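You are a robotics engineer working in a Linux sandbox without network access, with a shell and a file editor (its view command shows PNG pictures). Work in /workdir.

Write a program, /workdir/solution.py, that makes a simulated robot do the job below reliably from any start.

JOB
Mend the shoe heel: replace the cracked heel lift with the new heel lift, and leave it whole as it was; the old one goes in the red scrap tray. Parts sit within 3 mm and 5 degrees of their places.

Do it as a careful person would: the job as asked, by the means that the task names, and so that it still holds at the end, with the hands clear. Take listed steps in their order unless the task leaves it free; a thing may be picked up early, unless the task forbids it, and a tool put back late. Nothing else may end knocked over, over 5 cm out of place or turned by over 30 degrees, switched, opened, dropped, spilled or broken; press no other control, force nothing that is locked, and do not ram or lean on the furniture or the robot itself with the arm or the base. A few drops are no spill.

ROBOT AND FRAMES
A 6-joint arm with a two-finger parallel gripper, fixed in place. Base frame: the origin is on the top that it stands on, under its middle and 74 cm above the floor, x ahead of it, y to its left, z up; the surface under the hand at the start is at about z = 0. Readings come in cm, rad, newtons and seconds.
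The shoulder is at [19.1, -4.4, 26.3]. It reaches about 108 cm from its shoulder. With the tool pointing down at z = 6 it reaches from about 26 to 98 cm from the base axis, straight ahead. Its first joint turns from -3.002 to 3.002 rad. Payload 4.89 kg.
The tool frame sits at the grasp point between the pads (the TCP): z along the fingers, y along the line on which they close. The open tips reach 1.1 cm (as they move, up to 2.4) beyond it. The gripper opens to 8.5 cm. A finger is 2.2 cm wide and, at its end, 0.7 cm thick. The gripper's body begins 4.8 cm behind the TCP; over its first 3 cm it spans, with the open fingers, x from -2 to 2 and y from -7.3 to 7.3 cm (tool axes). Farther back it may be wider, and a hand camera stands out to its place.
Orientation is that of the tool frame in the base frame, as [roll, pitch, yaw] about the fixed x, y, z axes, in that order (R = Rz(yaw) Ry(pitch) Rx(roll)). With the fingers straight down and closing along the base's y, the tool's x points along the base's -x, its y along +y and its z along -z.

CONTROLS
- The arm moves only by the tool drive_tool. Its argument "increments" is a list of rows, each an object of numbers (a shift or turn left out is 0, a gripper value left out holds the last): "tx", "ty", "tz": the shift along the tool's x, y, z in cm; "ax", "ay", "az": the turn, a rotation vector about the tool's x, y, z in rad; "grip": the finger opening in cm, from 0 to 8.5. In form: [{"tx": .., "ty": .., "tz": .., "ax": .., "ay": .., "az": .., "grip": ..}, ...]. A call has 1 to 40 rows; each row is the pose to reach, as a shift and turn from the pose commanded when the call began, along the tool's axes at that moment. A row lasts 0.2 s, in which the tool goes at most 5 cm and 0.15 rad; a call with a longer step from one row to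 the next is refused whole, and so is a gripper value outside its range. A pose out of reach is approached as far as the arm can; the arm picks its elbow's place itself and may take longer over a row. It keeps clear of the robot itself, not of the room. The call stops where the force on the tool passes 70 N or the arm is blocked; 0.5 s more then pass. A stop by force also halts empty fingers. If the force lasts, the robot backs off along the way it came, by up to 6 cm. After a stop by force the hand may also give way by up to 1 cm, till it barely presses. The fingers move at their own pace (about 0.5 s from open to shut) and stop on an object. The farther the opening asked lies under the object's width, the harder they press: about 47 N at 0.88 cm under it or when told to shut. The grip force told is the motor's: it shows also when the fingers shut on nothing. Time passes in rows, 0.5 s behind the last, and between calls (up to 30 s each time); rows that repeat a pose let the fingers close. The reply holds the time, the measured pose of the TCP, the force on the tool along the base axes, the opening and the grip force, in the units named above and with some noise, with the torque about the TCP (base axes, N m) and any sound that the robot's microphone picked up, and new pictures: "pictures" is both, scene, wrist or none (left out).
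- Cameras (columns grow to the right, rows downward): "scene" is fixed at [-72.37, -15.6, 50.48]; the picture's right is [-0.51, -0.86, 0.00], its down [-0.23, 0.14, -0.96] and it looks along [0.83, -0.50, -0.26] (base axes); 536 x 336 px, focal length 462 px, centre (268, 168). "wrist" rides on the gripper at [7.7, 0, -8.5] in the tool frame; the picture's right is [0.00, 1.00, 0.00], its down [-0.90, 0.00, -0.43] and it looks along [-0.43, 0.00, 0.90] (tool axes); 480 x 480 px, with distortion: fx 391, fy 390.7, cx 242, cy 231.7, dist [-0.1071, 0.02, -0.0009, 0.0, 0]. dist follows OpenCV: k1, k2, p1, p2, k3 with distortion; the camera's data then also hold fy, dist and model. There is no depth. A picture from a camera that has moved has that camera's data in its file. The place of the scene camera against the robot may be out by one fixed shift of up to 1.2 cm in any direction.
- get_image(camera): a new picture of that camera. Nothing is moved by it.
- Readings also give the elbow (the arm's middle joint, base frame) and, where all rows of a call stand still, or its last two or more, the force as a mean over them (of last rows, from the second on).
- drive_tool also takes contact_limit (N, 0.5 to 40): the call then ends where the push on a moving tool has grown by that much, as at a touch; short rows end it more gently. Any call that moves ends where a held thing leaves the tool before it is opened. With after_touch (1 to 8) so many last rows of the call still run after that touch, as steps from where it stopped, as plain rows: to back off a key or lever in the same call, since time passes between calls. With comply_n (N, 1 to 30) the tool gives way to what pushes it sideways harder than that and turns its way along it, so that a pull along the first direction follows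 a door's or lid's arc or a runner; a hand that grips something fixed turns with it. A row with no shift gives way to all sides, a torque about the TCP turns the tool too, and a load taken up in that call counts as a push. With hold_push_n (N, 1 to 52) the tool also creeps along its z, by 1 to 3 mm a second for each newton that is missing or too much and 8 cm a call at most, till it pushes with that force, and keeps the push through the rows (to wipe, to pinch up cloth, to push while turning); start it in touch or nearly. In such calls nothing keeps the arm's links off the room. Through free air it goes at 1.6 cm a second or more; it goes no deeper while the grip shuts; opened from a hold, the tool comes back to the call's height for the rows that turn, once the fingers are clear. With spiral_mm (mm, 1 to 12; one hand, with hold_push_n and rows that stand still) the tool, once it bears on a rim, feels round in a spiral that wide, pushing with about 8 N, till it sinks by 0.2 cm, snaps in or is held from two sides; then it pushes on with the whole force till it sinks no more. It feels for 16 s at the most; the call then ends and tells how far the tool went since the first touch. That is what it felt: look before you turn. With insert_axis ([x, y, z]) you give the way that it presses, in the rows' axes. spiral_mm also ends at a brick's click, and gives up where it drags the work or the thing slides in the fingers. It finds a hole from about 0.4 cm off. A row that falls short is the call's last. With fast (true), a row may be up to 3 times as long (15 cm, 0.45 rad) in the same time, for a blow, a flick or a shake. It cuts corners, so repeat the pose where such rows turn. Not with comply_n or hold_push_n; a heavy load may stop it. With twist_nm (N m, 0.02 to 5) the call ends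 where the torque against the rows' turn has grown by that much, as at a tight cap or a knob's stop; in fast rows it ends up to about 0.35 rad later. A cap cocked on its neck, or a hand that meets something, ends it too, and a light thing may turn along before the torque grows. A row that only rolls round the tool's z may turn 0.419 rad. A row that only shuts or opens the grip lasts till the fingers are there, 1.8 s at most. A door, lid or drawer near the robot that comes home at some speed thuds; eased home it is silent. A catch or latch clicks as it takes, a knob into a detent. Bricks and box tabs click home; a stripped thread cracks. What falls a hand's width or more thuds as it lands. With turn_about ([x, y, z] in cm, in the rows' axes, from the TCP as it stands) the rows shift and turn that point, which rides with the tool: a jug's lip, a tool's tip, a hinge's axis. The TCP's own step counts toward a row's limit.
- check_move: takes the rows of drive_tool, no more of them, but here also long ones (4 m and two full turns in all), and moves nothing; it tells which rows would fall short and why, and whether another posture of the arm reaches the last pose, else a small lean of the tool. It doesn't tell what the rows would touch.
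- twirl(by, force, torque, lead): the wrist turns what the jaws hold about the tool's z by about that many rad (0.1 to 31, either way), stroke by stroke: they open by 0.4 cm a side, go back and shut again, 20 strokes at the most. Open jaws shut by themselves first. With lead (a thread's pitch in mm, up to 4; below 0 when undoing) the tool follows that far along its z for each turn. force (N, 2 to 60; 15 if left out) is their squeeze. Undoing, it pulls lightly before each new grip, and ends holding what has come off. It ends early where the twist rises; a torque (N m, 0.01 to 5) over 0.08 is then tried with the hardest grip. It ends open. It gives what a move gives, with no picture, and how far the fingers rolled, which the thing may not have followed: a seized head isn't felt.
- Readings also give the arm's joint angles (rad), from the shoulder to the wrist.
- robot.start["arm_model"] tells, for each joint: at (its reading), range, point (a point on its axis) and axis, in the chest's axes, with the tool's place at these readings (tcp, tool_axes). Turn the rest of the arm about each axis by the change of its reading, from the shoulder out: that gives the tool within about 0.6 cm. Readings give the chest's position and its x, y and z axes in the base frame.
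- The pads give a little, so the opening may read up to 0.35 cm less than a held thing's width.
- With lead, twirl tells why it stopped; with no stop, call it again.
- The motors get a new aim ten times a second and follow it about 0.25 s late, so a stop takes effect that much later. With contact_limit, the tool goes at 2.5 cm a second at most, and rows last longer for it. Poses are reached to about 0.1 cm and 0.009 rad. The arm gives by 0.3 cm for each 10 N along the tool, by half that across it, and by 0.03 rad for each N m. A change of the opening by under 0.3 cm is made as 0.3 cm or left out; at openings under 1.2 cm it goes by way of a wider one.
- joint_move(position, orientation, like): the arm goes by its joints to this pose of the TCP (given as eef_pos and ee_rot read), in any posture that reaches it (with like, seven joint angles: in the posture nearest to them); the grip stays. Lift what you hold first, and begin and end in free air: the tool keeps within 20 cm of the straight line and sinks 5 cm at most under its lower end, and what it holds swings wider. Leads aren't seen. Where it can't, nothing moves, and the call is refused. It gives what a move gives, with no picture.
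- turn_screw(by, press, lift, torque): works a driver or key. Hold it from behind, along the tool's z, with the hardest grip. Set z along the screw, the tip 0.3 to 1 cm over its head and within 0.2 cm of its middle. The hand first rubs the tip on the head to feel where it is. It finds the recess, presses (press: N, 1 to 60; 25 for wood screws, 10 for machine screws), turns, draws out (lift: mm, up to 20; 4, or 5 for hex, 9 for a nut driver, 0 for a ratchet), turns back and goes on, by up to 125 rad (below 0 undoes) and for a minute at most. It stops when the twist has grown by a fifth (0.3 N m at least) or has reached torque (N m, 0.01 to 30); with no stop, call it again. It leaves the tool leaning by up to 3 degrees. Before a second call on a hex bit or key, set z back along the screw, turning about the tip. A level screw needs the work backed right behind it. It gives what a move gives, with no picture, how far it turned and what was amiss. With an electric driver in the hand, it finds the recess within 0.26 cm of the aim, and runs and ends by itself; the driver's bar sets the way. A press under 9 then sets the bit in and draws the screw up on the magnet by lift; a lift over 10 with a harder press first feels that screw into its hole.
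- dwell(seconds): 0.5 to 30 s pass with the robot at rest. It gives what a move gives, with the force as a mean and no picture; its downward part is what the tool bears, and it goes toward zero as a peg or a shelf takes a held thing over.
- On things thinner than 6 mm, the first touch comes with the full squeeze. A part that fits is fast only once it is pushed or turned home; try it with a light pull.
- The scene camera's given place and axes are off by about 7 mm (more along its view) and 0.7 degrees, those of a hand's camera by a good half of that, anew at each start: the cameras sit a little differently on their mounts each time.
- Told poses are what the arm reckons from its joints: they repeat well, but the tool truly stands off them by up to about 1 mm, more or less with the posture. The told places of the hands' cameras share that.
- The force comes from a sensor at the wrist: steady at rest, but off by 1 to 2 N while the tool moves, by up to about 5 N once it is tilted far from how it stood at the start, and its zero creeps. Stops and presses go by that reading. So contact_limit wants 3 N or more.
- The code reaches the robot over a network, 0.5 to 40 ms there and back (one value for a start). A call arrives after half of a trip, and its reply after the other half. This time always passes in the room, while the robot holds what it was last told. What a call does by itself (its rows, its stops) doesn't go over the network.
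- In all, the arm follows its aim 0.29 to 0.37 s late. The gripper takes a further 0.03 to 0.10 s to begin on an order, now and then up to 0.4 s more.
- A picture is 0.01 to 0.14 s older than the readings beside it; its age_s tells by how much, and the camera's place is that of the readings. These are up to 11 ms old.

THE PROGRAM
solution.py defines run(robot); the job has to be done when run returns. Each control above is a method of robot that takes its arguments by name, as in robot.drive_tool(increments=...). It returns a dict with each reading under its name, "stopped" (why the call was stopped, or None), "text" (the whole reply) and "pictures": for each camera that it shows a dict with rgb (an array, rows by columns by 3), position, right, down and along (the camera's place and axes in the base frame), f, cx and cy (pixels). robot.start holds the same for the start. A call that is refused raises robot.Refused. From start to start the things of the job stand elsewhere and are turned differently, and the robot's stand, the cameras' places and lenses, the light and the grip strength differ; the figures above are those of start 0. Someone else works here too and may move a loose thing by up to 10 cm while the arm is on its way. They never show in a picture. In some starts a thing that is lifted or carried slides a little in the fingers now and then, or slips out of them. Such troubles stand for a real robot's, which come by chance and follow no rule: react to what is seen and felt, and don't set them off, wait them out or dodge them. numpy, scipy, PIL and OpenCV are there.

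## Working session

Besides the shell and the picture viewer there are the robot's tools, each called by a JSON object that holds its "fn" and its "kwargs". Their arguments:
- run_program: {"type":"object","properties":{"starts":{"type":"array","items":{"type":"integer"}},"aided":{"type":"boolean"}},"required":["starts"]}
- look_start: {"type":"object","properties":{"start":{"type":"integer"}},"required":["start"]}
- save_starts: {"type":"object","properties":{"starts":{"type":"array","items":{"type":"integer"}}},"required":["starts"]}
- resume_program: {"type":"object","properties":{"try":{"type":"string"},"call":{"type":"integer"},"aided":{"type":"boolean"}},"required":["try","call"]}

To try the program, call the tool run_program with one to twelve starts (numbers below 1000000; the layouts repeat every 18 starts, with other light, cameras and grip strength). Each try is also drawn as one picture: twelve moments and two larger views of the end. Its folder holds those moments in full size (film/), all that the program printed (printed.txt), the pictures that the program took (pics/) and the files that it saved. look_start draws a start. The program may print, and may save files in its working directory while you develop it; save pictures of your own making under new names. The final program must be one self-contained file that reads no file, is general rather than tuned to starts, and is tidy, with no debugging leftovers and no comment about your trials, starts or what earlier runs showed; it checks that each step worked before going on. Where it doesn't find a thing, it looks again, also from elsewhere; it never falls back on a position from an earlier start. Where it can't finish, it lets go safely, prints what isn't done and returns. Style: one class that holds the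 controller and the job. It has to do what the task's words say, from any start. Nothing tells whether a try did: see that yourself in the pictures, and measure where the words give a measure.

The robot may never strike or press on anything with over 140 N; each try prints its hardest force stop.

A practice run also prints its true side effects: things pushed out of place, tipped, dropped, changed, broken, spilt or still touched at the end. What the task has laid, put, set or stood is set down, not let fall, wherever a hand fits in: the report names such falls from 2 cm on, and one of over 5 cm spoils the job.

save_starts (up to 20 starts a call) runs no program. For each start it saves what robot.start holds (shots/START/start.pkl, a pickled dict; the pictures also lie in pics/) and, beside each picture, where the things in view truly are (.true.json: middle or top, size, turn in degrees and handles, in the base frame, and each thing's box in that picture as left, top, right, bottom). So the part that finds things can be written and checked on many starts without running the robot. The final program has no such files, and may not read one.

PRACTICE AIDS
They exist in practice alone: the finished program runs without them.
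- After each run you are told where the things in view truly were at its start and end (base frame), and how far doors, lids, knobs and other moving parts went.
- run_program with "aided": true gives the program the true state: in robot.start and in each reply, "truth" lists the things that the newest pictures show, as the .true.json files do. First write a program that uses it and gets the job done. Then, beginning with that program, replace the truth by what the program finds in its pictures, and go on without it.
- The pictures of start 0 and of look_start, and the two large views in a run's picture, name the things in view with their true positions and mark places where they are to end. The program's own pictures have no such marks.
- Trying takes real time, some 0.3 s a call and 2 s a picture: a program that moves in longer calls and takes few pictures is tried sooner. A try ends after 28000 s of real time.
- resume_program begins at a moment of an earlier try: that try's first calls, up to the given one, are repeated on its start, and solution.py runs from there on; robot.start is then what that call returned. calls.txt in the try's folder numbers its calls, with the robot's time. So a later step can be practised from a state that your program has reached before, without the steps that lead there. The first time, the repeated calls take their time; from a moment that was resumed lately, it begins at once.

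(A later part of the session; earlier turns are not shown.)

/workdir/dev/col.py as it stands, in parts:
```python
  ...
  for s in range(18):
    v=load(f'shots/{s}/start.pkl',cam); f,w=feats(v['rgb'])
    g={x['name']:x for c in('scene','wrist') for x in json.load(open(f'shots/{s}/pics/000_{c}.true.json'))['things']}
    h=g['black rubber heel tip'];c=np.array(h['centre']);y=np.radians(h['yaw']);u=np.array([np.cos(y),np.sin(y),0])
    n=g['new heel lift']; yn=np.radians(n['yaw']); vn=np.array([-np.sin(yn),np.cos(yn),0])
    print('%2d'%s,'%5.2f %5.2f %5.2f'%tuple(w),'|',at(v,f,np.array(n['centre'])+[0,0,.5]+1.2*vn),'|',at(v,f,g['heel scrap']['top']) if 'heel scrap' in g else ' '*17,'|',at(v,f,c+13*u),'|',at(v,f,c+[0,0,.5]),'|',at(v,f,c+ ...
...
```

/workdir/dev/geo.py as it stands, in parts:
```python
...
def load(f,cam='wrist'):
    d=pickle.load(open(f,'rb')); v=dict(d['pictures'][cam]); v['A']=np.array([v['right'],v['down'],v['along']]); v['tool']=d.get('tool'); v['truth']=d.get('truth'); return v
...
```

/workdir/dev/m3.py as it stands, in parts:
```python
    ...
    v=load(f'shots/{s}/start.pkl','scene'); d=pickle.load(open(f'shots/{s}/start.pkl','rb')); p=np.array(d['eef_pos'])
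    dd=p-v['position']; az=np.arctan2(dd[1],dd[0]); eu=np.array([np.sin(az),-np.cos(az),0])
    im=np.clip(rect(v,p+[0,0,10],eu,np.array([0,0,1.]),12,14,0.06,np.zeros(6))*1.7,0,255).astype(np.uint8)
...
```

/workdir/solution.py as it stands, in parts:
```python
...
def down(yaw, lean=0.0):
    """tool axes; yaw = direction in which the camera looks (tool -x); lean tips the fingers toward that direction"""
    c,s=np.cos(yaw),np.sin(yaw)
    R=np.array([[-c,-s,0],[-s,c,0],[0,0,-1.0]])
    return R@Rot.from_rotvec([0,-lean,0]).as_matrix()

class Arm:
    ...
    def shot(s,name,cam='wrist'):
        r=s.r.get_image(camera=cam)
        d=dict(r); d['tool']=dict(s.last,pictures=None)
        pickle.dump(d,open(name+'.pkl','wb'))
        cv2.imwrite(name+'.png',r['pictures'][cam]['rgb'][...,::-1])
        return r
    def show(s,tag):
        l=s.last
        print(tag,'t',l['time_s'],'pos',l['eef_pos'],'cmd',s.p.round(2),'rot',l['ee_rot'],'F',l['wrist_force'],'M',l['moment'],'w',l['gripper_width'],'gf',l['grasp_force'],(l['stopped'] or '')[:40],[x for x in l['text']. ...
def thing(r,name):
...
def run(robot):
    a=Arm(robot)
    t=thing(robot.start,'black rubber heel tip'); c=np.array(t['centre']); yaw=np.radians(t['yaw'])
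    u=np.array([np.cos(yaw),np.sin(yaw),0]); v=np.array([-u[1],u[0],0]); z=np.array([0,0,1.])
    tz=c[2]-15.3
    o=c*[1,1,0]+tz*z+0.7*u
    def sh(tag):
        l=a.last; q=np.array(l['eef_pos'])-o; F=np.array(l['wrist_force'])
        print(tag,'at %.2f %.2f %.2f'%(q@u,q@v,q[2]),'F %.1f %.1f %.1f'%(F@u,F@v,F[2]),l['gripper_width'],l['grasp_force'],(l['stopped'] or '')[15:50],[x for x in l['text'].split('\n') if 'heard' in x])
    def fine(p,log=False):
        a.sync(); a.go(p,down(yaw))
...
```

```bash
cd /workdir; cat > src.py <<'E'
"""Mend a stacked shoe heel.

The layers come off the heel's two pins one by one and are parked on the table, the cracked
lift goes in the scrap tray, and the heel is built up again on the new lift.

Lengths are in cm, angles in rad, forces in N. A pose is a 4 x 4 matrix in the base frame.
A lift's frame lies in the middle of its top face with x toward the straight edge. The shoe's
frame lies on the table under the heel with x toward the toe. The hand's frame lies at the TCP,
with z up the fingers and x the way that the camera looks.
"""
from itertools import combinations, product
from types import SimpleNamespace

import cv2
import numpy as np
from scipy.optimize import least_squares
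from scipy.spatial import cKDTree
from scipy.spatial.transform import Rotation

TIP, DARK, PALE = "rubber heel tip", "dark heel lift", "pale heel lift"
CRACKED, NEW = "cracked heel lift", "new heel lift"
OLD_STACK = (CRACKED, PALE, DARK, TIP)
NEW_STACK = (NEW, PALE, DARK, TIP)

# Colours against the table's: log(red / green), log(green / blue), log(green); mean and spread.
COLOURS = {
    TIP: ((0.01, -0.02, -1.5), (0.10, 0.10, 0.6)),
    DARK: ((0.35, 0.27, -1.6), (0.12, 0.12, 0.5)),
    PALE: ((0.17, 0.31, -0.45), (0.10, 0.10, 0.5)),
    CRACKED: ((0.05, 0.09, -0.8), (0.08, 0.08, 0.35)),
    NEW: ((0.49, 0.44, -0.95), (0.13, 0.13, 0.5)),
    "sole": ((0.21, 0.34, -0.35), (0.10, 0.12, 0.5)),
    "upper": ((0.48, 0.33, -1.1), (0.12, 0.10, 0.4)),
    "tray": ((0.82, 0.05, -1.1), (0.30, 0.15, 0.7)),
}

LIFT_THICKNESS, LIFT_RADIUS, LIFT_HALF_LENGTH = 1.0, 2.5, 2.6
SEAT_HEIGHT, PIN_HEIGHT, HEEL_HEIGHT = 11.8, 15.3, 15.8
SHOE_X = (-3.2, -2.0, 0.0, 6.0, 10.0, 14.5, 18.0, 21.0, 22.4)
SHOE_HALF_WIDTH = (0.8, 2.4, 3.0, 3.0, 3.8, 4.5, 4.0, 2.4, 0.8)
SHOE_BOTTOM = (7.0, 7.0, 7.0, 7.0, 8.0, 11.0, 12.0, 12.5, 13.5)
SHOE_TOP = (11.8, 11.8, 11.8, 12.5, 14.5, 15.5, 15.5, 15.0, 14.5)
TRAY_HALF, TRAY_RIM, TRAY_FLOOR = (6.5, 4.75), 2.4, 0.4

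WIDE, OPEN, SQUEEZE, PRESSING = 8.5, 6.4, 0.95, 1.5
FINGER_REACH = ((0.0, 2.0, 4.0, 5.0, 6.0, 7.0, 8.5), (2.44, 2.46, 2.29, 2.13, 1.94, 1.66, 1.13))
GRIP_AHEAD, GRIP_ABOVE = 0.7, 1.38
TRAVEL_HEIGHT, SURVEY_HEIGHT = 20.5, 27.5
CAMERA_BEHIND, CAMERA_ABOVE = 7.7, 8.5
HAND_TO_TOOL = np.diag([-1.0, 1.0, -1.0, 1.0])


class Trouble(Exception):
    """A step did not work out."""


def pose(position=(0.0, 0.0, 0.0), yaw=0.0, pitch=0.0, roll=0.0):
    matrix = np.eye(4)
    matrix[:3, :3] = Rotation.from_euler("ZYX", [yaw, pitch, roll]).as_matrix()
    matrix[:3, 3] = position
    return matrix


def angles(matrix):
    return Rotation.from_matrix(matrix[:3, :3]).as_euler("ZYX")


def raised(matrix, height):
    return pose((0.0, 0.0, height)) @ matrix


def apply(matrix, points):
    return np.asarray(points) @ matrix[:3, :3].T + matrix[:3, 3]


def between(frame, other):
    """The pose `other` as seen from `frame`."""
    return np.linalg.inv(frame) @ other


def wrap(angle):
    return (angle + np.pi) % (2 * np.pi) - np.pi


def bearing(point):
    return np.arctan2(point[1], point[0])


def grid(xs, ys, zs=(0.0,)):
    return np.array(list(product(xs, ys, zs)))


def lift_distance(x, y):
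    """Signed distance from a lift's outline."""
    round_back = np.hypot(np.minimum(x + LIFT_HALF_LENGTH - LIFT_RADIUS, 0), y) - LIFT_RADIUS
    return np.maximum(round_back, x - LIFT_HALF_LENGTH)


def tray_distance(x, y):
    return np.maximum(abs(x) - TRAY_HALF[0], abs(y) - TRAY_HALF[1])


def sole_distance(x, y):
    sides = abs(y) - np.interp(x, SHOE_X, SHOE_HALF_WIDTH)
    return np.maximum(sides, np.maximum(LIFT_HALF_LENGTH - x, x - SHOE_X[-1]))


def lift_outline():
    """Points round a lift's top face and their outward normals."""
    turn = np.linspace(0.5 * np.pi, 1.5 * np.pi, 34)
    normals = [(np.cos(a), np.sin(a), 0.0) for a in turn]
    points = [LIFT_RADIUS * np.array(n) + (LIFT_RADIUS - LIFT_HALF_LENGTH, 0, 0) for n in normals]
    for x, side in product(np.linspace(0.15, 2.3, 10), (-1.0, 1.0)):
        points.append((x, side * LIFT_RADIUS, 0.0))
        normals.append((0.0, side, 0.0))
    for y in np.linspace(-2.2, 2.2, 22):
        points.append((LIFT_HALF_LENGTH, y, 0.0))
        normals.append((1.0, 0.0, 0.0))
    return np.array(points), np.array(normals)


def shoe_body():
    """Points that fill the shoe and its stand."""
    points = grid(np.arange(-3.2, 22.6, 0.8), np.arange(-4.5, 4.6, 0.75), np.arange(7.0, 16.1, 1.0))
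    x, y, z = points.T
    inside = ((abs(y) <= np.interp(x, SHOE_X, SHOE_HALF_WIDTH))
              & (z >= np.interp(x, SHOE_X, SHOE_BOTTOM)) & (z <= np.interp(x, SHOE_X, SHOE_TOP) + 0.5))
    heel = (lift_distance(x, y) < 0.2) & (z > SEAT_HEIGHT)
    plate = grid(np.linspace(-4.3, 9.6, 24), np.linspace(-4.4, 4.4, 16), (1.0,))
    post = grid((0.5, 2.0, 3.5), (-1.5, 0.0, 1.5), np.arange(1.0, 7.0))
    return np.vstack([points[inside | heel], plate, post])


def hand_boxes(opening):
    """The boxes that the hand fills: centres and half sizes, for y >= 0."""
    jaw, reach = opening / 2, np.interp(opening, *FINGER_REACH)
    boxes = np.array([
        [(-1.1, jaw, -reach), (1.1, jaw + 0.8, 1.0 - reach)],
        [(-1.1, jaw, 1.0 - reach), (1.1, jaw + 1.5, 3.8 - reach)],
        [(-2.0, -1.0, 3.8 - reach), (2.0, jaw + 3.1, 9.0)],
        [(-3.9, -1.0, 7.8), (3.9, 3.9, 24.0)],
        [(-10.0, -1.0, 7.3), (5.6, 1.9, 12.0)]])
    return boxes.mean(axis=1), (boxes[:, 1] - boxes[:, 0]) / 2


def make_view(picture):
    """A picture with its camera, and its colours taken against the table's."""
    rgb = picture["rgb"].astype(np.float32)
    red, green, blue = np.moveaxis(np.log(cv2.GaussianBlur(rgb, (0, 0), 1.2) + 8), 2, 0)
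    colour = np.dstack([red - green, green - blue, green])
    grey = colour[::4, ::4].reshape(-1, 3)
    chroma = np.hypot(grey[:, 0], grey[:, 1])
    grey = grey[chroma <= max(0.27, np.percentile(chroma, 10))]
    colour -= np.median(grey[grey[:, 2] >= np.percentile(grey[:, 2], 45)], axis=0)
    told = np.eye(4)
    told[:3] = np.column_stack([picture[key] for key in ("right", "down", "along", "position")])
    lens = np.array([[picture["f"], 0, picture["cx"]],
                     [0, picture.get("fy", picture["f"]), picture["cy"]], [0, 0, 1]], float)
    return SimpleNamespace(rgb=rgb, colour=colour, told=told, camera=told, lens=lens,
                           distortion=np.array(picture.get("dist", np.zeros(5)), float),
                           clear=np.ones(rgb.shape[:2], np.float32))


def project(view, points):
    """Pixels of points in the base frame; those far out of sight land outside the picture."""
    local = apply(np.linalg.inv(view.camera), points)
    x, y = np.moveaxis(local[..., :2] / np.maximum(local[..., 2:], 1e-3), -1, 0)
    x, y = np.clip(x, -1.2, 1.2), np.clip(y, -1.2, 1.2)
    k1, k2, p1, p2, k3 = view.distortion
    r = x * x + y * y
    radial = 1 + r * (k1 + r * (k2 + r * k3))
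    bent = np.stack([x * radial + 2 * p1 * x * y + p2 * (r + 2 * x * x),
                     y * radial + p1 * (r + 2 * y * y) + 2 * p2 * x * y], axis=-1)
    return bent * np.diag(view.lens)[:2] + view.lens[:2, 2]


def sight_lines(view, pixels):
    """Unit vectors toward pixels, in the camera's frame."""
    flat = cv2.undistortPoints(np.array(pixels, float).reshape(-1, 1, 2), view.lens, view.distortion)
    lines = np.column_stack([flat.reshape(-1, 2), np.ones(len(flat))])
    return lines / np.linalg.norm(lines, axis=1, keepdims=True)


def sample(image, pixels):
    """The image's values at pixels; zero outside it."""
    where = np.atleast_3d(pixels[None] if pixels.ndim == 2 else pixels).astype(np.float32)
    values = cv2.remap(image, where[..., 0], where[..., 1], cv2.INTER_LINEAR)
    return values[0] if pixels.ndim == 2 else values


def likeness(colour, name):
    mean, spread = np.float32(COLOURS[name])
    return np.exp(-0.5 * (((colour - mean) / spread) ** 2).sum(axis=-1) ** 2 / 3)


def match(views, plane, half, step, shapes, yaws, size):
    """Find coloured shapes in a plane, within `half` of its origin.

    `shapes` holds (colour, distance function, width of the rim that is of another colour), and
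    none reaches farther than `size`. Returns the best score, at most 1, and its pose.
    """
    margin = int(np.ceil(size / step))
    count = int(np.ceil(half / step)) + margin
    x, y = np.meshgrid(*[np.arange(-count, count + 1) * step] * 2)
    points = apply(plane, np.dstack([x, y, np.zeros_like(x)]))
    pixels = [project(view, points) for view in views]
    seen = [sample(view.clear, at) for view, at in zip(views, pixels)]
    colours = [sample(view.colour, at) for view, at in zip(views, pixels)]
    maps = [sum(s * (likeness(c, name) - 0.5) for s, c in zip(seen, colours)) / np.maximum(sum(seen), 1)
            for name, _, _ in shapes]
    near = (slice(count - margin, count + margin + 1),) * 2
    best = (-1.0, plane)
    for yaw in yaws:
        along = x[near] * np.cos(yaw) + y[near] * np.sin(yaw)
        across = y[near] * np.cos(yaw) - x[near] * np.sin(yaw)
        scores = 0
        for values, (_, distance, rim) in zip(maps, shapes):
            away = distance(along, across)
            inside, outside = away <= 0, (away > 0) & (away <= rim)
            kernel = np.float32(inside / inside.sum() - outside / outside.sum())
            scores = scores + cv2.matchTemplate(np.float32(values), kernel, cv2.TM_CCORR) / len(shapes)
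        row, column = np.unravel_index(scores.argmax(), scores.shape)
        if scores[row, column] > best[0]:
            at = (row + margin, column + margin)
            best = (float(scores[row, column]), plane @ pose((x[at], y[at], 0.0), yaw))
    return best


def find_edges(view, pixels, normals, reach):
    """How far along the normals the clearest edge lies from each pixel, and how clear it is."""
    steps = np.arange(-reach - 1.5, reach + 1.6, 0.5)
    line = pixels[:, None] + steps[None, :, None] * normals[:, None]
    aside = (normals[:, ::-1] * (1, -1))[:, None]
    profile = sum(sample(view.rgb, line + shift * aside) for shift in (-1.5, 0, 1.5)) / 3
    slope = np.linalg.norm(profile[:, 4:] - profile[:, :-4], axis=2)
    steps = steps[2:-2]
    index = (slope * np.exp(-0.5 * (steps / reach) ** 2))[:, 1:-1].argmax(axis=1) + 1
    before, peak, after = (slope[np.arange(len(index)), index + k] for k in (-1, 0, 1))
    shift = np.clip(0.5 * (after - before) / np.maximum(2 * peak - before - after, 1e-3), -1, 1)
    contrast = peak / (profile.mean(axis=(1, 2)) + 30)
    return steps[index] + 0.5 * shift, np.clip((contrast - 0.06) / 0.12, 0, 1)


def fit_lift(views, guess, slack, depth=LIFT_THICKNESS):
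    """Fit a lift's outline to the edges in the views.

    `slack` tells how far the guess may be out (x, y, z, yaw, pitch, roll). Sides that face a camera
    end `depth` under the top. Returns the share of the outline that lies on edges, and the pose.
    """
    outline, normals = lift_outline()
    change, stiffness = np.zeros(6), np.diag(4.0 / np.square(slack))
    nudges = [pose(nudge[:3], *nudge[3:]) for nudge in 1e-3 * np.eye(6)]
    for reach in (8, 6, 4, 3, 3, 3):
        lift = guess @ pose(change[:3], *change[3:])
        slopes, offsets, weights, seen = [], [], [], 0
        for view in views:
            facing = ((between(lift, view.camera)[:3, 3] - outline) * normals).sum(axis=1) > 0
            points = outline - np.outer(facing, (0, 0, depth))
            pixels = project(view, apply(lift, points))
            tangent = project(view, apply(lift, points + 0.05 * np.cross(normals, (0, 0, 1)))) - pixels
            across = tangent[:, ::-1] * (1, -1) / (np.linalg.norm(tangent, axis=1, keepdims=True) + 1e-9)
            offset, clearness = find_edges(view, pixels, across, reach)
            visible = sample(view.clear, pixels) > 0.99
            slopes.append(np.column_stack([
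                ((project(view, apply(lift @ nudge, points)) - pixels) * across).sum(axis=1) / 1e-3
                for nudge in nudges]))
            offsets.append(offset)
            weights.append(clearness * visible)
            seen += visible.sum()
        slope, offset, clearness = np.vstack(slopes), np.concatenate(offsets), np.concatenate(weights)
        weighted = slope.T * (clearness / (1 + (offset / (0.3 * reach)) ** 2))
        change += np.linalg.solve(weighted @ slope + stiffness, weighted @ offset - stiffness @ change)
    share = ((abs(offset) < 1.3) & (clearness > 0.3)).sum() / max(seen, 0.8 * len(outline))
    return float(share), guess @ pose(change[:3], *change[3:])


def feature_pairs(views):
    """For each two views, the sight lines of the features that both show."""
    sift, matcher = cv2.SIFT_create(contrastThreshold=0.012), cv2.BFMatcher()
    features = []
    for view in views:
        grey = cv2.normalize(view.rgb.mean(axis=2), None, 0, 255, cv2.NORM_MINMAX, cv2.CV_8U)
        marks, codes = sift.detectAndCompute(grey, np.uint8(view.clear))
        if len(marks) > 1:
            features.append((view, sight_lines(view, [np.subtract(m.pt, 0.25) for m in marks]), codes))
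    pairs = []
    for (first, lines, codes), (second, other_lines, other_codes) in combinations(features, 2):
        good = [best for best, rival in matcher.knnMatch(codes, other_codes, k=2)
                if best.distance < 0.75 * rival.distance]
        if good and np.linalg.norm(first.told[:3, 3] - second.told[:3, 3]) > 3:
            pairs.append((first.told, lines[[m.queryIdx for m in good]],
                          second.told, other_lines[[m.trainIdx for m in good]]))
    return pairs


def cross_lines(pairs, mount):
    """Where matched sight lines meet, by what angle they miss, and at what angle they cross."""
    points, misses, spreads = [], [], []
    for told, lines, other_told, other_lines in pairs:
        first, second = told @ mount, other_told @ mount
        a, b = lines @ first[:3, :3].T, other_lines @ second[:3, :3].T
        base, normal = second[:3, 3] - first[:3, 3], np.cross(a, b)
        spread = np.linalg.norm(normal, axis=1) + 1e-9
        distance = (np.cross(base, b) * normal).sum(axis=1) / spread ** 2
        points.append(first[:3, 3] + distance[:, None] * a)
        misses.append(normal @ base / np.sqrt((np.cross(base, a) ** 2 + np.cross(base, b) ** 2).sum(axis=1)))
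        spreads.append(spread * (distance > 5))
    return np.vstack(points), np.concatenate(misses), np.concatenate(spreads)


class HeelMender:
    """The arm's controller and the job."""

    def __init__(self, robot):
        self.robot = robot
        self.state = robot.start
        self.mount = np.eye(4)
        self.shoe = None
        self.scenery = np.zeros((0, 3))
        self.survey_views = []
        self.tray = None
        self.places = {}
        self.held = None
        self.in_hand = np.eye(4)

    # ----- moving -----

    @property
    def hand(self):
        tool = pose(self.state["eef_pos"], *self.state["ee_rot"][::-1])
        return tool @ HAND_TO_TOOL

    @property
    def table(self):
        return self.shoe[2, 3]

    def last_joint_at(self, goal):
        """About where the wrist's last joint stands at the goal, and the turn that takes it there."""
        unturned = self.state["joint angles"][-1] + wrap(bearing(goal[:3, 3]) - bearing(self.hand[:3, 3]))
        joint = wrap(unturned - (angles(goal)[0] - angles(self.hand)[0]))
        return joint, unturned - joint

    def rows_to(self, goal, step, turn_step=0.12):
        """Rows for a straight way to the goal that turns the way the wrist allows."""
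        start = self.hand
        shift, turn = goal[:3, 3] - start[:3, 3], angles(goal) - angles(start)
        turn[0] = self.last_joint_at(goal)[1]
        count = int(max(np.linalg.norm(shift) / step, np.linalg.norm(turn) / turn_step)) + 1
        rows = []
        for share in np.arange(1, count + 1) / count:
            way = pose(start[:3, 3] + share * shift, *(angles(start) + share * turn))
            change = between(start @ HAND_TO_TOOL, way @ HAND_TO_TOOL)
            values = [*change[:3, 3], *Rotation.from_matrix(change[:3, :3]).as_rotvec()]
            rows.append(dict(zip(("tx", "ty", "tz", "ax", "ay", "az"), map(float, values))))
        return rows

    def can_reach(self, goal):
        if abs(self.last_joint_at(goal)[0]) > 2.85:
            return False
        return "fall short" not in self.robot.check_move(increments=self.rows_to(goal, 15.0, 0.8))["text"]

    def drive(self, rows, **options):
        """Run rows; tells whether the call was stopped early."""
        self.state = self.robot.drive_tool(increments=rows, **options)
        if self.held and self.state["grasp_force"] < 5:
            self.places[self.held] = self.hand @ self.in_hand
            lost, self.held = self.held, None
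            raise Trouble(f"the {lost} left the fingers")
        return bool(self.state["stopped"])

    def move(self, goal, step=3.0):
        """Go through free air."""
        for _ in range(4):
            rows = self.rows_to(goal, step)
            if self.drive((rows + rows[-1:] * 2)[:40]):
                break
            if len(rows) <= 40 and np.linalg.norm(self.hand[:3, 3] - goal[:3, 3]) < 0.4:
                return
        raise Trouble(f"the hand did not get where it should ({self.state['stopped']})")

    def feel(self, goal, limit=5.0, step=0.3):
        """Go slowly until something is touched; tells whether it was."""
        while True:
            rows = self.rows_to(goal, step)
            if self.drive(rows[:40], contact_limit=limit):
                return True
            if len(rows) <= 40:
                return False

    def set_fingers(self, opening):
        self.drive([{"grip": float(opening)}] * 3)

    def rise(self, height=TRAVEL_HEIGHT, step=1.5):
        """Go straight up to a height over the table, unless the hand is there already."""
        missing = self.table + height - self.hand[2, 3]
        if missing > 0.5:
            self.move(raised(self.hand, missing), step)

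    def travel(self, goal):
        """Go over the shoe's height to the goal, or to above it if it lies lower."""
        self.rise()
        self.move(raised(goal, max(0.0, self.table + TRAVEL_HEIGHT - goal[2, 3])))

    # ----- looking -----

    def look(self):
        """A picture from the hand's camera, with the fingers and what they hold masked out."""
        view = make_view(self.robot.get_image(camera="wrist")["pictures"]["wrist"])
        view.camera = view.told @ self.mount
        rows, columns = np.indices(view.clear.shape)
        middle, half_gap = view.lens[0, 2], 14 * self.state["gripper_width"] - 14
        view.clear[(rows > 262) & (abs(columns - middle) > half_gap) | (rows > 465)] = 0
        if self.held:
            view.clear[(rows > 200) & (abs(columns - middle) < 110)] = 0
        return view

    def station(self, target, height, heading, slope=0.35):
        """The upright hand at a height from which the camera sees the target `slope` ahead per cm down."""
        ahead = CAMERA_BEHIND - slope * (height + CAMERA_ABOVE - target[2])
        return pose((target[0], target[1], height), heading) @ pose((ahead, 0.0, 0.0))

    def shoe_hints(self):
        """Places to look for the shoe: behind leather in the scene picture, then all round."""
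        view = make_view(self.robot.start["pictures"]["scene"])
        leather = cv2.morphologyEx(np.uint8(likeness(view.colour, "upper") > 0.4), cv2.MORPH_OPEN, np.ones((3, 3)))
        _, _, stats, centres = cv2.connectedComponentsWithStats(leather)
        start = np.array(self.robot.start["eef_pos"])
        for blob, drop in product(1 + np.argsort(-stats[1:, cv2.CC_STAT_AREA])[:2], (27, 32, 22)):
            line = view.camera[:3, :3] @ sight_lines(view, [centres[blob]])[0]
            if line[2] < -0.05:
                yield view.camera[:3, 3] + line * (start[2] - drop - view.camera[2, 3]) / line[2]
        for turn in (0.0, -0.4, 0.4, -0.8, 0.8, -1.2, 1.2):
            for radius in (70, 50):
                heading = bearing(start) + turn
                yield np.array([radius * np.cos(heading), radius * np.sin(heading), start[2] - 27])

    def look_from_above(self, target):
        """Look at a point from no lower than the hand began, as closely as the arm reaches."""
        lowest = self.robot.start["eef_pos"][2]
        for back, extra in product((0, 8, 16, 24), (8, 0)):
            goal = self.station(target, lowest + extra, bearing(target), 0.42) @ pose((-back, 0, 0), 0, -back / 50)
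            if np.linalg.norm(goal[:2, 3]) > 35 and self.can_reach(goal):
                self.move(goal)
                return [self.look()]
        return []

    @staticmethod
    def match_shoe(views, centre, half, heights, yaws, step):
        """The best score of the tip and the sole at any of these heights, and the tip's pose."""
        shapes = [(TIP, lift_distance, 1.0), ("sole", sole_distance, 1.5)]
        return max((match(views, pose((*centre[:2], z)), half, step, shapes, yaws, 24.5) for z in heights),
                   key=lambda found: found[0])

    def find_shoe(self):
        """Get the shoe's pose to a cm or so."""
        heights = self.robot.start["eef_pos"][2] + HEEL_HEIGHT - np.arange(26.0, 51.0, 3.0)
        for hint in self.shoe_hints():
            views = self.look_from_above(hint)
            if not views:
                continue
            score, tip = self.match_shoe(views, hint, 30, heights, np.radians(np.arange(0, 360, 8)), 0.7)
            if score < 0.35:
                continue
            views += self.look_from_above(apply(tip, (8.0, 0.0, 0.0)))
            yaws = angles(tip)[0] + np.radians(np.arange(-12, 13, 2))
            score, tip = self.match_shoe(views, tip[:3, 3], 10, tip[2, 3] + np.arange(-7.0, 7.1), yaws, 0.4)
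            if score > 0.55:
                self.shoe = raised(tip, -HEEL_HEIGHT)
                self.survey_views = views
                return
        raise Trouble("the shoe was not found")

    def circle_heel(self):
        """Pictures of the heel and the table round it from many sides."""
        tip = apply(self.shoe, (0.0, 0.0, HEEL_HEIGHT))
        height, outward = self.table + SURVEY_HEIGHT, bearing(tip)
        leaning = pose((*tip[:2], height), outward) @ pose((-7.0, 0.0, 0.0), 0.0, -0.45)
        upright = [pose((*tip[:2], height), outward) @ pose((-2.0, 0.0, 0.0), turn)
                   for turn in (2.2, 1.1, 0.0, -1.1, -2.2, np.pi)]
        views = []
        for goal in [leaning] + sorted(upright, key=lambda goal: self.last_joint_at(goal)[0]):
            if self.can_reach(goal):
                self.move(goal)
                views.append(self.look())
        if len(views) < 4:
            raise Trouble("the heel is out of reach")
        return views

    def calibrate(self, views):
        """Work out how the camera truly sits on the hand, and map the tall things about the shoe."""
        pairs = feature_pairs(views)
        if not pairs:
            raise Trouble("the pictures show too little to calibrate the camera by")
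        usual = np.array([0.4, 0.4, 0.4, 0.008, 0.008, 0.008])

        def misfit(error):
            misses = cross_lines(pairs, pose(error[:3], *error[3:]))[1] * views[0].lens[0, 0]
            return np.concatenate([misses, 0.3 * error / usual])

        error = np.zeros(6)
        for tolerance in (4.0, 1.5, 0.5):
            error = least_squares(misfit, error, loss="cauchy", f_scale=tolerance, x_scale=usual).x
        self.mount = pose(error[:3], *error[3:])
        for view in views:
            view.camera = view.told @ self.mount
        points, misses, spreads = cross_lines(pairs, self.mount)
        points = points[(abs(misses) < 0.002) & (spreads > 0.12)]
        if len(points) < 30:
            raise Trouble("the pictures show too little to calibrate the camera by")
        points = points[(points[:, 2] > self.table + 2) & (points[:, 2] < self.table + 40)]
        points = points[cKDTree(apply(self.shoe, shoe_body())).query(points)[0] > 3.5]
        points = np.unique(np.round(points / 0.7), axis=0) * 0.7
        self.scenery = points[cKDTree(points).query_ball_point(points, 2.5, return_length=True) > 3]

    def measure_heel(self, views):
        """Get the shoe's pose to a millimetre from the outline of the tip and the dark lift."""
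        tip = raised(self.shoe, HEEL_HEIGHT)
        yaws = angles(tip)[0] + np.radians(np.arange(-6, 7, 2))
        _, tip = self.match_shoe(views, tip[:3, 3], 2.5, tip[2, 3] + np.arange(-2.5, 2.6, 0.5), yaws, 0.2)
        for _ in range(2):
            share, tip = fit_lift(views, tip, (0.5, 0.5, 0.8, 0.1, 1e-4, 1e-4), 2 * LIFT_THICKNESS)
        if share < 0.5:
            raise Trouble("the heel's outline was not made out")
        self.shoe = raised(tip, -HEEL_HEIGHT)

    def touch_heel(self):
        """Touch the tip with the fingers nearly shut; returns the height of its top."""
        reach = np.interp(PRESSING, *FINGER_REACH)
        on_top = self.shoe @ pose((0.1, 0.0, HEEL_HEIGHT + reach))
        self.travel(on_top)
        self.set_fingers(PRESSING)
        if not self.feel(raised(on_top, -1.0), 4.0, 0.15):
            raise Trouble("the heel's top was not felt")
        return self.hand[2, 3] - reach

    def survey(self):
        self.find_shoe()
        views = self.circle_heel()
        self.survey_views += views
        self.calibrate(self.survey_views)
        self.measure_heel(views)
        self.shoe[2, 3] = self.touch_heel() - HEEL_HEIGHT
        self.rise()
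        self.set_fingers(WIDE)

    def run(self):
        self.survey()


def run(robot):
    HeelMender(robot).run()
E
cat > dev/spy.py <<'E'


# ---------------- development wrapper ----------------
import pickle as _pk, time as _time, traceback as _tb
_log = open('log.txt', 'w')
_S = SimpleNamespace(n=0, t=0.0, depth=0, truth={}, job=None)
def _fmt(x):
    if isinstance(x, np.ndarray) and x.shape == (4, 4):
        j = _S.job
        if j is not None and j.shoe is not None and np.linalg.norm(x[:3, 3]) > 15:
            x = between(j.shoe, x); tag = 'S'
        else: tag = 'B'
        return tag + '[%.2f %.2f %.2f|%.1f %.1f %.1f]' % (*x[:3, 3], *np.degrees(angles(x)))
    if isinstance(x, np.ndarray): return str(x.round(2)) if x.size < 7 else 'arr%s' % (x.shape,)
    if isinstance(x, (float, np.floating)): return '%.2f' % x
    if isinstance(x, SimpleNamespace): return 'view%s' % getattr(x, 'n', '')
    if isinstance(x, (list, tuple)): return '(' + ', '.join(_fmt(y) for y in x[:8]) + ')'
    if callable(x): return x.__name__
    return str(x)
def _say(*a):
    _log.write('%3d %5.0f ' % (_S.n, _S.t) + ' ' * _S.depth + ' '.join(a) + '\n'); _log.flush()
class _Spy:
    def __init__(s, r):
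        s.r = r; s.start = r.start; s.Refused = r.Refused
        _pk.dump(dict(r.start), open('start.pkl', 'wb'))
    def __getattr__(s, name):
        f = getattr(s.r, name)
        def g(**k):
            out = f(**k); _S.n += 1; _S.t = out.get('time_s', _S.t)
            for t in out.get('truth') or []:
                if 'centre' in t and ('heel' in t['name'] or 'tray' in t['name']):
                    v = (t['centre'], t['yaw'], t.get('tilt'))
                    if name == 'get_image' and _S.truth.get(t['name']) != v:
                        _S.truth[t['name']] = v
                        _say('   TRUTH', t['name'], _fmt(pose(np.add(t['centre'], (0, 0, t['size'][2] / 2)), np.radians(t['yaw']))), str(v))
            if name == 'get_image':
                j = _S.job
                _pk.dump(dict(pictures=out['pictures'], truth=out.get('truth'), tool={a: b for a, b in j.state.items() if a != 'pictures'},
                              job={a: getattr(j, a) for a in ('mount', 'shoe', 'held', 'in_hand', 'places', 'tray')}), open('v%03d.pkl' % _S.n, 'wb'))
            elif name != 'check_move':
                extra = [x[:70] for x in out['text'].split('\n') if x.startswith(('heard', 'stopped', 'out of'))]
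                if extra or abs(np.array(out['wrist_force'])).max() > 6:
                    _say('   *', name, _fmt(pose(out['eef_pos'], *out['ee_rot'][::-1]) @ HAND_TO_TOOL), 'F', str(out['wrist_force']), 'w', str(out['gripper_width']), str(out['grasp_force']), str(extra))
            return out
        return g
def _wrap(f, name, method):
    def g(*a, **k):
        shown = a[1:] if method else a
        head = name + _fmt(shown)
        if name in _OPEN: _say(head); _S.depth += 1
        t = _time.process_time()
        try: out = f(*a, **k)
        except Exception as e:
            if name in _OPEN: _S.depth -= 1
            _say(name, 'RAISED', repr(e)); raise
        if name in _OPEN: _S.depth -= 1
        if name == 'look': out.n = _S.n; return out
        dt = _time.process_time() - t
        if name not in _OPEN or out is not None: _say(name if name in _OPEN else head, '->', _fmt(out), '(%.1fs)' % dt if dt > 1 else '')
        if name == 'calibrate': _say('mount', _fmt(a[0].mount), 'scenery', str(len(a[0].scenery))); np.save('scenery.npy', a[0].scenery)
        if name in ('find_shoe', 'measure_heel', 'survey'): _say('shoe', str(a[0].shoe[:3, 3].round(2)), '%.1f' % np.degrees(angles(a[0].shoe)[0]))
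        return out
    return g
_QUIET = {'hand', 'table', 'last_joint_at', 'rows_to', 'can_reach', 'drive', 'move', 'set_fingers', 'rise', 'travel', 'station', 'shoe_hints', 'clearance', 'obstacles', 'feel', 'run', 'layer', 'is_bare', 'search_points', 'levels', 'room_for', 'heard'}
_LEAF = {'look', 'match_shoe', 'look_from_above', 'calibrate', 'touch_heel', 'look_at'}
_OPEN = set()
for _n, _f in list(vars(HeelMender).items()):
    if _n.startswith('_') or _n in _QUIET: continue
    if _n not in _LEAF: _OPEN.add(_n)
    if isinstance(_f, staticmethod): setattr(HeelMender, _n, staticmethod(_wrap(_f.__func__, _n, False)))
    elif callable(_f): setattr(HeelMender, _n, _wrap(_f, _n, True))
_fit = fit_lift
def fit_lift(views, guess, *a, **k):
    out = _fit(views, guess, *a, **k); _say('fit', _fmt(views), _fmt(guess), '->', _fmt(out)); return out
def run(robot):
    _S.job = HeelMender(_Spy(robot))
    _S.job.run()
E
cat > dev/build.sh <<'E'
cd /workdir; cat src.py dev/spy.py > solution.py; python3 -m py_compile solution.py
E
sh dev/build.sh
python3 - <<'E'
import pickle,json,numpy as np,types,src
for s in range(18):
    d=pickle.load(open(f'shots/{s}/start.pkl','rb'))
    j=src.HeelMender(types.SimpleNamespace(start=d))
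    h=[x for x in json.load(open(f'shots/{s}/pics/000_scene.true.json'))['things'] if 'tip' in x['name']][0]
    S=src.pose(np.array(h['centre'])-[0,0,15.3],np.radians(h['yaw']))
    g=j.shoe_hints()
    print(s,[src.apply(np.linalg.inv(S),next(g)).round(0).tolist() for _ in range(4)])
E
```

```text
0 [[7.0, -1.0, 9.0], [13.0, 12.0, 4.0], [0.0, -13.0, 14.0], [-14.0, -24.0, 9.0]]
1 [[5.0, -2.0, 9.0], [14.0, 8.0, 4.0], [-5.0, -12.0, 14.0], [-24.0, -17.0, 9.0]]
2 [[6.0, -0.0, 9.0], [14.0, 6.0, 4.0], [-3.0, -7.0, 14.0], [-17.0, -24.0, 9.0]]
3 [[4.0, -2.0, 8.0], [15.0, 5.0, 3.0], [-6.0, -9.0, 13.0], [-26.0, -21.0, 8.0]]
4 [[-5.0, -10.0, 15.0], [1.0, -3.0, 10.0], [-12.0, -16.0, 20.0], [-24.0, -17.0, 15.0]]
5 [[-0.0, -3.0, 9.0], [9.0, 4.0, 4.0], [-9.0, -9.0, 14.0], [-15.0, -26.0, 9.0]]
6 [[11.0, 6.0, 6.0], [20.0, 14.0, 1.0], [2.0, -2.0, 11.0], [-6.0, -22.0, 6.0]]
7 [[-0.0, -3.0, 11.0], [9.0, 2.0, 6.0], [-10.0, -8.0, 16.0], [-14.0, -18.0, 11.0]]
8 [[5.0, 1.0, 7.0], [18.0, 5.0, 2.0], [-8.0, -2.0, 12.0], [-18.0, -13.0, 7.0]]
9 [[0.0, -3.0, 9.0], [8.0, 1.0, 4.0], [-8.0, -7.0, 14.0], [-18.0, -17.0, 9.0]]
10 [[1.0, -4.0, 11.0], [9.0, 4.0, 6.0], [-7.0, -12.0, 16.0], [-25.0, -18.0, 11.0]]
11 [[1.0, -5.0, 14.0], [5.0, -2.0, 9.0], [-3.0, -9.0, 19.0], [-18.0, -12.0, 14.0]]
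12 [[0.0, -4.0, 9.0], [9.0, 1.0, 4.0], [-8.0, -8.0, 14.0], [-24.0, -18.0, 9.0]]
13 [[-10.0, -14.0, 12.0], [4.0, -2.0, 7.0], [-25.0, -27.0, 17.0], [-44.0, -37.0, 12.0]]
14 [[19.0, 9.0, 6.0], [34.0, 22.0, 1.0], [3.0, -3.0, 11.0], [-25.0, -10.0, 6.0]]
15 [[-20.0, -6.0, 16.0], [-7.0, -2.0, 11.0], [-33.0, -11.0, 21.0], [-35.0, -5.0, 16.0]]
16 [[-16.0, -3.0, 11.0], [-3.0, -1.0, 6.0], [-28.0, -4.0, 16.0], [-38.0, -21.0, 11.0]]
17 [[1.0, -5.0, 11.0], [8.0, 3.0, 6.0], [-5.0, -12.0, 16.0], [-29.0, -16.0, 11.0]]
```

{"fn": "run_program", "kwargs": {"starts": [0,1,3,6,10,13,14,15,16], "aided": true}}

```text
start 0: the program ran to its end; ended at 45 s after 32 calls; force stops 0; side effects: none; picture: runs/009_start0/film.png
truly, at the start (base frame, cm): new heel lift middle [23.6, -54.1, 0.5], turned 148.0 degrees; pale heel lift middle [30.9, -60.9, 13.3], turned -90.0 degrees; dark heel lift middle [30.9, -60.9, 14.3], turned -90.0 degrees; black rubber heel tip middle [30.9, -60.9, 15.3], turned -90.0 degrees; cracked heel lift middle [30.9, -60.9, 12.3], turned -90.0 degrees; heel scrap top [20.4, -78.0, 0.4], turned -90.0 degrees
truly, at the end (base frame, cm): new heel lift middle [23.6, -54.1, 0.5], turned 148.0 degrees; pale heel lift middle [30.9, -60.9, 13.3], turned -90.0 degrees; dark heel lift middle [30.9, -60.9, 14.3], turned -90.0 degrees; black rubber heel tip middle [30.9, -60.9, 15.3], turned -90.0 degrees; cracked heel lift middle [30.9, -60.9, 12.3], turned -90.0 degrees; heel scrap top [20.4, -78.0, 0.4], turned -90.0 degrees; leaflet middle [51.5, -60.3, 13.3], turned -74.0 degrees; red scrap tray middle [20.4, -78.0, 1.2], turned -90.0 degrees; letter s type middle [32.1, -27.7, 2.0], turned -90.0 degrees; letter e type middle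 [26.7, -27.7, 2.0], turned -90.0 degrees; letter o type middle [21.3, -27.7, 2.0], turned -90.0 degrees; type board middle [29.4, -25.0, 0.6], turned -90.0 degrees; letter d type middle [26.7, -22.3, 2.0], turned -90.0 degrees; letter l type middle [37.5, -22.3, 2.0], turned -90.0 degrees; letter m type middle [21.3, -22.3, 2.0], turned -90.0 degrees

start 1: the program ran to its end; ended at 39 s after 29 calls; force stops 0; side effects: none; picture: runs/009_start1/film.png
truly, at the start (base frame, cm): new heel lift middle [80.1, -30.2, 14.5], turned -119.0 degrees; pale heel lift middle [70.7, -43.7, 27.3], turned -135.0 degrees; dark heel lift middle [70.7, -43.7, 28.3], turned -135.0 degrees; black rubber heel tip middle [70.7, -43.7, 29.3], turned -135.0 degrees; cracked heel lift middle [70.7, -43.7, 26.3], turned -135.0 degrees; heel scrap top [51.2, -48.4, 14.4], turned -135.0 degrees; red scrap tray middle [51.2, -48.4, 15.2], turned -135.0 degrees
truly, at the end (base frame, cm): new heel lift middle [80.1, -30.2, 14.5], turned -119.0 degrees; pale heel lift middle [70.7, -43.7, 27.3], turned -135.0 degrees; dark heel lift middle [70.7, -43.7, 28.3], turned -135.0 degrees; black rubber heel tip middle [70.7, -43.7, 29.3], turned -135.0 degrees; cracked heel lift middle [70.7, -43.7, 26.3], turned -135.0 degrees; heel scrap top [51.2, -48.4, 14.4], turned -135.0 degrees; leaflet middle [77.7, -63.4, 27.3], turned -133.0 degrees; red scrap tray middle [51.2, -48.4, 15.2], turned -135.0 degrees; letter s type middle [95.0, -21.1, 16.0], turned -135.0 degrees; letter e type middle [91.2, -17.3, 16.0], turned -135.0 degrees; type board middle [95.0, -17.3, 14.6], turned -135.0 degrees

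start 3: the program ran to its end; ended at 46 s after 32 calls; force stops 0; side effects: none; picture: runs/009_start3/film.png
truly, at the start (base frame, cm): new heel lift middle [19.9, -46.0, 0.5], turned -168.0 degrees; pale heel lift middle [30.9, -60.9, 13.3], turned -90.0 degrees; dark heel lift middle [30.9, -60.9, 14.3], turned -90.0 degrees; black rubber heel tip middle [30.9, -60.9, 15.3], turned -90.0 degrees; cracked heel lift middle [30.9, -60.9, 12.3], turned -90.0 degrees; letter s type middle [32.1, -27.7, 2.0], turned -90.0 degrees; letter l type middle [37.5, -22.3, 2.0], turned -90.0 degrees; blank type space middle [32.1, -22.3, 1.8], turned -90.0 degrees; letter e type middle [26.7, -27.7, 2.0], turned -90.0 degrees; letter d type middle [26.7, -22.3, 2.0], turned -90.0 degrees; type board middle [29.4, -25.0, 0.6], turned -90.0 degrees; letter o type middle [21.3, -27.7, 2.0], turned -90.0 degrees; letter m type middle [21.3, -22.3, 2.0], turned -90.0 degrees; black end stop middle [35.9, -11.2, 0.6], turned -90.0 degrees; brass thumb nut middle [35.9, -3.5, 0.6], turned -90.0 degrees
truly, at the end (base frame, cm): new heel lift middle [19.9, -46.0, 0.5], turned -168.0 degrees; pale heel lift middle [30.9, -60.9, 13.3], turned -90.0 degrees; dark heel lift middle [30.9, -60.9, 14.3], turned -90.0 degrees; black rubber heel tip middle [30.9, -60.9, 15.3], turned -90.0 degrees; cracked heel lift middle [30.9, -60.9, 12.3], turned -90.0 degrees; heel scrap top [20.4, -78.0, 0.4], turned -90.0 degrees; leaflet middle [54.0, -64.8, 13.3], turned -89.0 degrees; red scrap tray middle [20.4, -78.0, 1.2], turned -90.0 degrees; letter e type middle [26.7, -27.7, 2.0], turned -90.0 degrees; type board middle [29.4, -25.0, 0.6], turned -90.0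 degrees

start 6: the program ran to its end; ended at 38 s after 29 calls; force stops 0; side effects: none; picture: runs/009_start6/film.png
truly, at the start (base frame, cm): new heel lift middle [57.1, -17.0, 14.5], turned -168.0 degrees; pale heel lift middle [70.7, -29.5, 27.3], turned -135.0 degrees; dark heel lift middle [70.7, -29.5, 28.3], turned -135.0 degrees; black rubber heel tip middle [70.7, -29.5, 29.3], turned -135.0 degrees; cracked heel lift middle [70.7, -29.5, 26.3], turned -135.0 degrees; heel scrap top [51.2, -34.2, 14.4], turned -135.0 degrees; red scrap tray middle [51.2, -34.2, 15.2], turned -135.0 degrees
truly, at the end (base frame, cm): new heel lift middle [57.1, -17.0, 14.5], turned -168.0 degrees; pale heel lift middle [70.7, -29.5, 27.3], turned -135.0 degrees; dark heel lift middle [70.7, -29.5, 28.3], turned -135.0 degrees; black rubber heel tip middle [70.7, -29.5, 29.3], turned -135.0 degrees; cracked heel lift middle [70.7, -29.5, 26.3], turned -135.0 degrees; heel scrap top [51.2, -34.2, 14.4], turned -135.0 degrees; leaflet middle [83.7, -44.4, 27.3], turned -147.0 degrees; red scrap tray middle [51.2, -34.2, 15.2], turned -135.0 degrees; letter s type middle [95.0, -6.9, 16.0], turned -135.0 degrees; letter e type middle [91.2, -3.1, 16.0], turned -135.0 degrees; letter o type middle [87.4, 0.7, 16.0], turned -135.0 degrees; type board middle [95.0, -3.1, 14.6], turned -135.0 degrees; blank type space middle [98.9, -3.1, 15.8], turned -135.0 degrees; letter d type middle [95.0, 0.7, 16.0], turned -135.0 degrees; letter l type middle [102.7, -6.9, 16.0], turned -135.0 degrees; letter m type middle [91.2, 4.5, 16.0], turned -135.0 degrees

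start 10: the program ran to its end; ended at 40 s after 29 calls; force stops 0; side effects: none; picture: runs/009_start10/film.png
truly, at the start (base frame, cm): new heel lift middle [69.6, 29.2, 14.5], turned -30.0 degrees; pale heel lift middle [75.9, 14.1, 27.3], turned -90.0 degrees; dark heel lift middle [75.9, 14.1, 28.3], turned -90.0 degrees; black rubber heel tip middle [75.9, 14.1, 29.3], turned -90.0 degrees; cracked heel lift middle [75.9, 14.1, 26.3], turned -90.0 degrees; heel scrap top [65.4, -3.0, 14.4], turned -90.0 degrees
truly, at the end (base frame, cm): new heel lift middle [69.6, 29.2, 14.5], turned -30.0 degrees; pale heel lift middle [75.9, 14.1, 27.3], turned -90.0 degrees; dark heel lift middle [75.9, 14.1, 28.3], turned -90.0 degrees; black rubber heel tip middle [75.9, 14.1, 29.3], turned -90.0 degrees; cracked heel lift middle [75.9, 14.1, 26.3], turned -90.0 degrees; heel scrap top [65.4, -3.0, 14.4], turned -90.0 degrees; leaflet middle [93.6, 4.3, 27.3], turned -97.0 degrees; red scrap tray middle [65.4, -3.0, 15.2], turned -90.0 degrees; letter s type middle [77.1, 47.3, 16.0], turned -90.0 degrees; letter e type middle [71.7, 47.3, 16.0], turned -90.0 degrees; type board middle [74.4, 50.0, 14.6], turned -90.0 degrees

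start 13: the program ran to its end; ended at 42 s after 29 calls; force stops 0; side effects: none; picture: runs/009_start13/film.png
truly, at the start (base frame, cm): new heel lift middle [55.6, 12.5, 0.5], turned -121.0 degrees; pale heel lift middle [75.9, 25.9, 13.3], turned 0.0 degrees; dark heel lift middle [75.9, 25.9, 14.3], turned 0.0 degrees; black rubber heel tip middle [75.9, 25.9, 15.3], turned 0.0 degrees; cracked heel lift middle [75.9, 25.9, 12.3], turned 0.0 degrees; heel scrap top [75.2, 14.1, 0.4], turned -17.0 degrees; letter o type middle [42.7, 16.3, 2.0], turned 0.0 degrees; letter m type middle [37.3, 16.3, 2.0], turned 0.0 degrees; letter e type middle [42.7, 21.7, 2.0], turned 0.0 degrees; letter d type middle [37.3, 21.7, 2.0], turned 0.0 degrees
truly, at the end (base frame, cm): new heel lift middle [55.6, 12.5, 0.5], turned -121.0 degrees; pale heel lift middle [75.9, 25.9, 13.3], turned 0.0 degrees; dark heel lift middle [75.9, 25.9, 14.3], turned 0.0 degrees; black rubber heel tip middle [75.9, 25.9, 15.3], turned 0.0 degrees; cracked heel lift middle [75.9, 25.9, 12.3], turned 0.0 degrees; heel scrap top [75.2, 14.1, 0.4], turned -17.0 degrees; red scrap tray middle [75.2, 14.1, 1.2], turned -17.0 degrees; leaflet middle [71.7, 47.5, 13.3], turned 14.0 degrees; letter s type middle [42.7, 27.1, 2.0], turned 0.0 degrees; letter e type middle [42.7, 21.7, 2.0], turned 0.0 degrees; letter o type middle [42.7, 16.3, 2.0], turned 0.0 degrees; type board middle [40.0, 24.4, 0.6], turned 0.0 degrees; blank type space middle [37.3, 27.1, 1.8], turned 0.0 degrees; letter d type middle [37.3, 21.7, 2.0], turned 0.0 degrees; letter l type middle [37.3, 32.5, 2.0], turned 0.0 degrees; letter m type middle [37.3, 16.3, 2.0], turned 0.0 degrees

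start 14: the program ran to its end; ended at 42 s after 29 calls; force stops 0; side effects: none; picture: runs/009_start14/film.png
truly, at the start (base frame, cm): new heel lift middle [46.8, 23.9, 0.5], turned -11.0 degrees; pale heel lift middle [65.9, 25.9, 13.3], turned 0.0 degrees; dark heel lift middle [65.9, 25.9, 14.3], turned 0.0 degrees; black rubber heel tip middle [65.9, 25.9, 15.3], turned 0.0 degrees; cracked heel lift middle [65.9, 25.9, 12.3], turned 0.0 degrees; heel scrap top [83.0, 15.4, 0.4], turned 0.0 degrees; letter s type middle [32.7, 27.1, 2.0], turned 0.0 degrees; letter l type middle [27.3, 32.5, 2.0], turned 0.0 degrees; blank type space middle [27.3, 27.1, 1.8], turned 0.0 degrees; letter e type middle [32.7, 21.7, 2.0], turned 0.0 degrees; type board middle [30.0, 24.4, 0.6], turned 0.0 degrees; letter d type middle [27.3, 21.7, 2.0], turned 0.0 degrees; leaflet middle [66.1, 44.4, 13.3], turned 5.0 degrees; letter o type middle [32.7, 16.3, 2.0], turned 0.0 degrees; letter m type middle [27.3, 16.3, 2.0], turned 0.0 degrees; leaflet middle [5.0, 53.3, 13.3], turned 0.0 degrees
truly, at the end (base frame, cm): new heel lift middle [46.8, 23.9, 0.5], turned -11.0 degrees; pale heel lift middle [65.9, 25.9, 13.3], turned 0.0 degrees; dark heel lift middle [65.9, 25.9, 14.3], turned 0.0 degrees; black rubber heel tip middle [65.9, 25.9, 15.3], turned 0.0 degrees; cracked heel lift middle [65.9, 25.9, 12.3], turned 0.0 degrees; heel scrap top [83.0, 15.4, 0.4], turned 0.0 degrees; leaflet middle [66.1, 44.4, 13.3], turned 5.0 degrees; red scrap tray middle [83.0, 15.4, 1.2], turned 0.0 degrees; letter s type middle [32.7, 27.1, 2.0], turned 0.0 degrees; letter e type middle [32.7, 21.7, 2.0], turned 0.0 degrees; letter o type middle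 [32.7, 16.3, 2.0], turned 0.0 degrees; type board middle [30.0, 24.4, 0.6], turned 0.0 degrees; blank type space middle [27.3, 27.1, 1.8], turned 0.0 degrees; letter d type middle [27.3, 21.7, 2.0], turned 0.0 degrees; letter l type middle [27.3, 32.5, 2.0], turned 0.0 degrees; letter m type middle [27.3, 16.3, 2.0], turned 0.0 degrees

start 15: the program ran to its end; ended at 41 s after 29 calls; force stops 0; side effects: none; picture: runs/009_start15/film.png
truly, at the start (base frame, cm): new heel lift middle [78.1, -35.5, 14.5], turned -139.0 degrees; pale heel lift middle [67.2, -33.1, 27.3], turned -135.0 degrees; dark heel lift middle [67.2, -33.1, 28.3], turned -135.0 degrees; black rubber heel tip middle [67.2, -33.1, 29.3], turned -135.0 degrees; cracked heel lift middle [67.2, -33.1, 26.3], turned -135.0 degrees; heel scrap top [47.7, -37.8, 14.4], turned -135.0 degrees
truly, at the end (base frame, cm): new heel lift middle [78.1, -35.5, 14.5], turned -139.0 degrees; pale heel lift middle [67.2, -33.1, 27.3], turned -135.0 degrees; dark heel lift middle [67.2, -33.1, 28.3], turned -135.0 degrees; black rubber heel tip middle [67.2, -33.1, 29.3], turned -135.0 degrees; cracked heel lift middle [67.2, -33.1, 26.3], turned -135.0 degrees; heel scrap top [47.7, -37.8, 14.4], turned -135.0 degrees; leaflet middle [88.2, -47.3, 27.3], turned -132.0 degrees; red scrap tray middle [47.7, -37.8, 15.2], turned -135.0 degrees

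start 16: the program ran to its end; ended at 38 s after 31 calls; force stops 0; side effects: none; picture: runs/009_start16/film.png
truly, at the start (base frame, cm): new heel lift middle [63.8, -27.1, 14.5], turned 35.0 degrees; pale heel lift middle [70.7, -50.8, 27.3], turned -135.0 degrees; dark heel lift middle [70.7, -50.8, 28.3], turned -135.0 degrees; black rubber heel tip middle [70.7, -50.8, 29.3], turned -135.0 degrees; cracked heel lift middle [70.7, -50.8, 26.3], turned -135.0 degrees; heel scrap top [64.6, -42.3, 14.4], turned 33.0 degrees
truly, at the end (base frame, cm): new heel lift middle [63.8, -27.1, 14.5], turned 35.0 degrees; pale heel lift middle [70.7, -50.8, 27.3], turned -135.0 degrees; dark heel lift middle [70.7, -50.8, 28.3], turned -135.0 degrees; black rubber heel tip middle [70.7, -50.8, 29.3], turned -135.0 degrees; cracked heel lift middle [70.7, -50.8, 26.3], turned -135.0 degrees; heel scrap top [64.6, -42.3, 14.4], turned 33.0 degrees; red scrap tray middle [64.6, -42.3, 15.2], turned 33.0 degrees; leaflet middle [84.6, -68.6, 27.3], turned -147.0 degrees; letter s type middle [95.0, -28.1, 16.0], turned -135.0 degrees; letter e type middle [91.2, -24.3, 16.0], turned -135.0 degrees; letter o type middle [87.4, -20.5, 16.0], turned -135.0 degrees; type board middle [95.0, -24.3, 14.6], turned -135.0 degrees; blank type space middle [98.9, -24.3, 15.8], turned -135.0 degrees; letter d type middle [95.0, -20.5, 16.0], turned -135.0 degrees; letter l type middle [102.7, -28.1, 16.0], turned -135.0 degrees; letter m type middle [91.2, -16.7, 16.0], turned -135.0 degrees
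```

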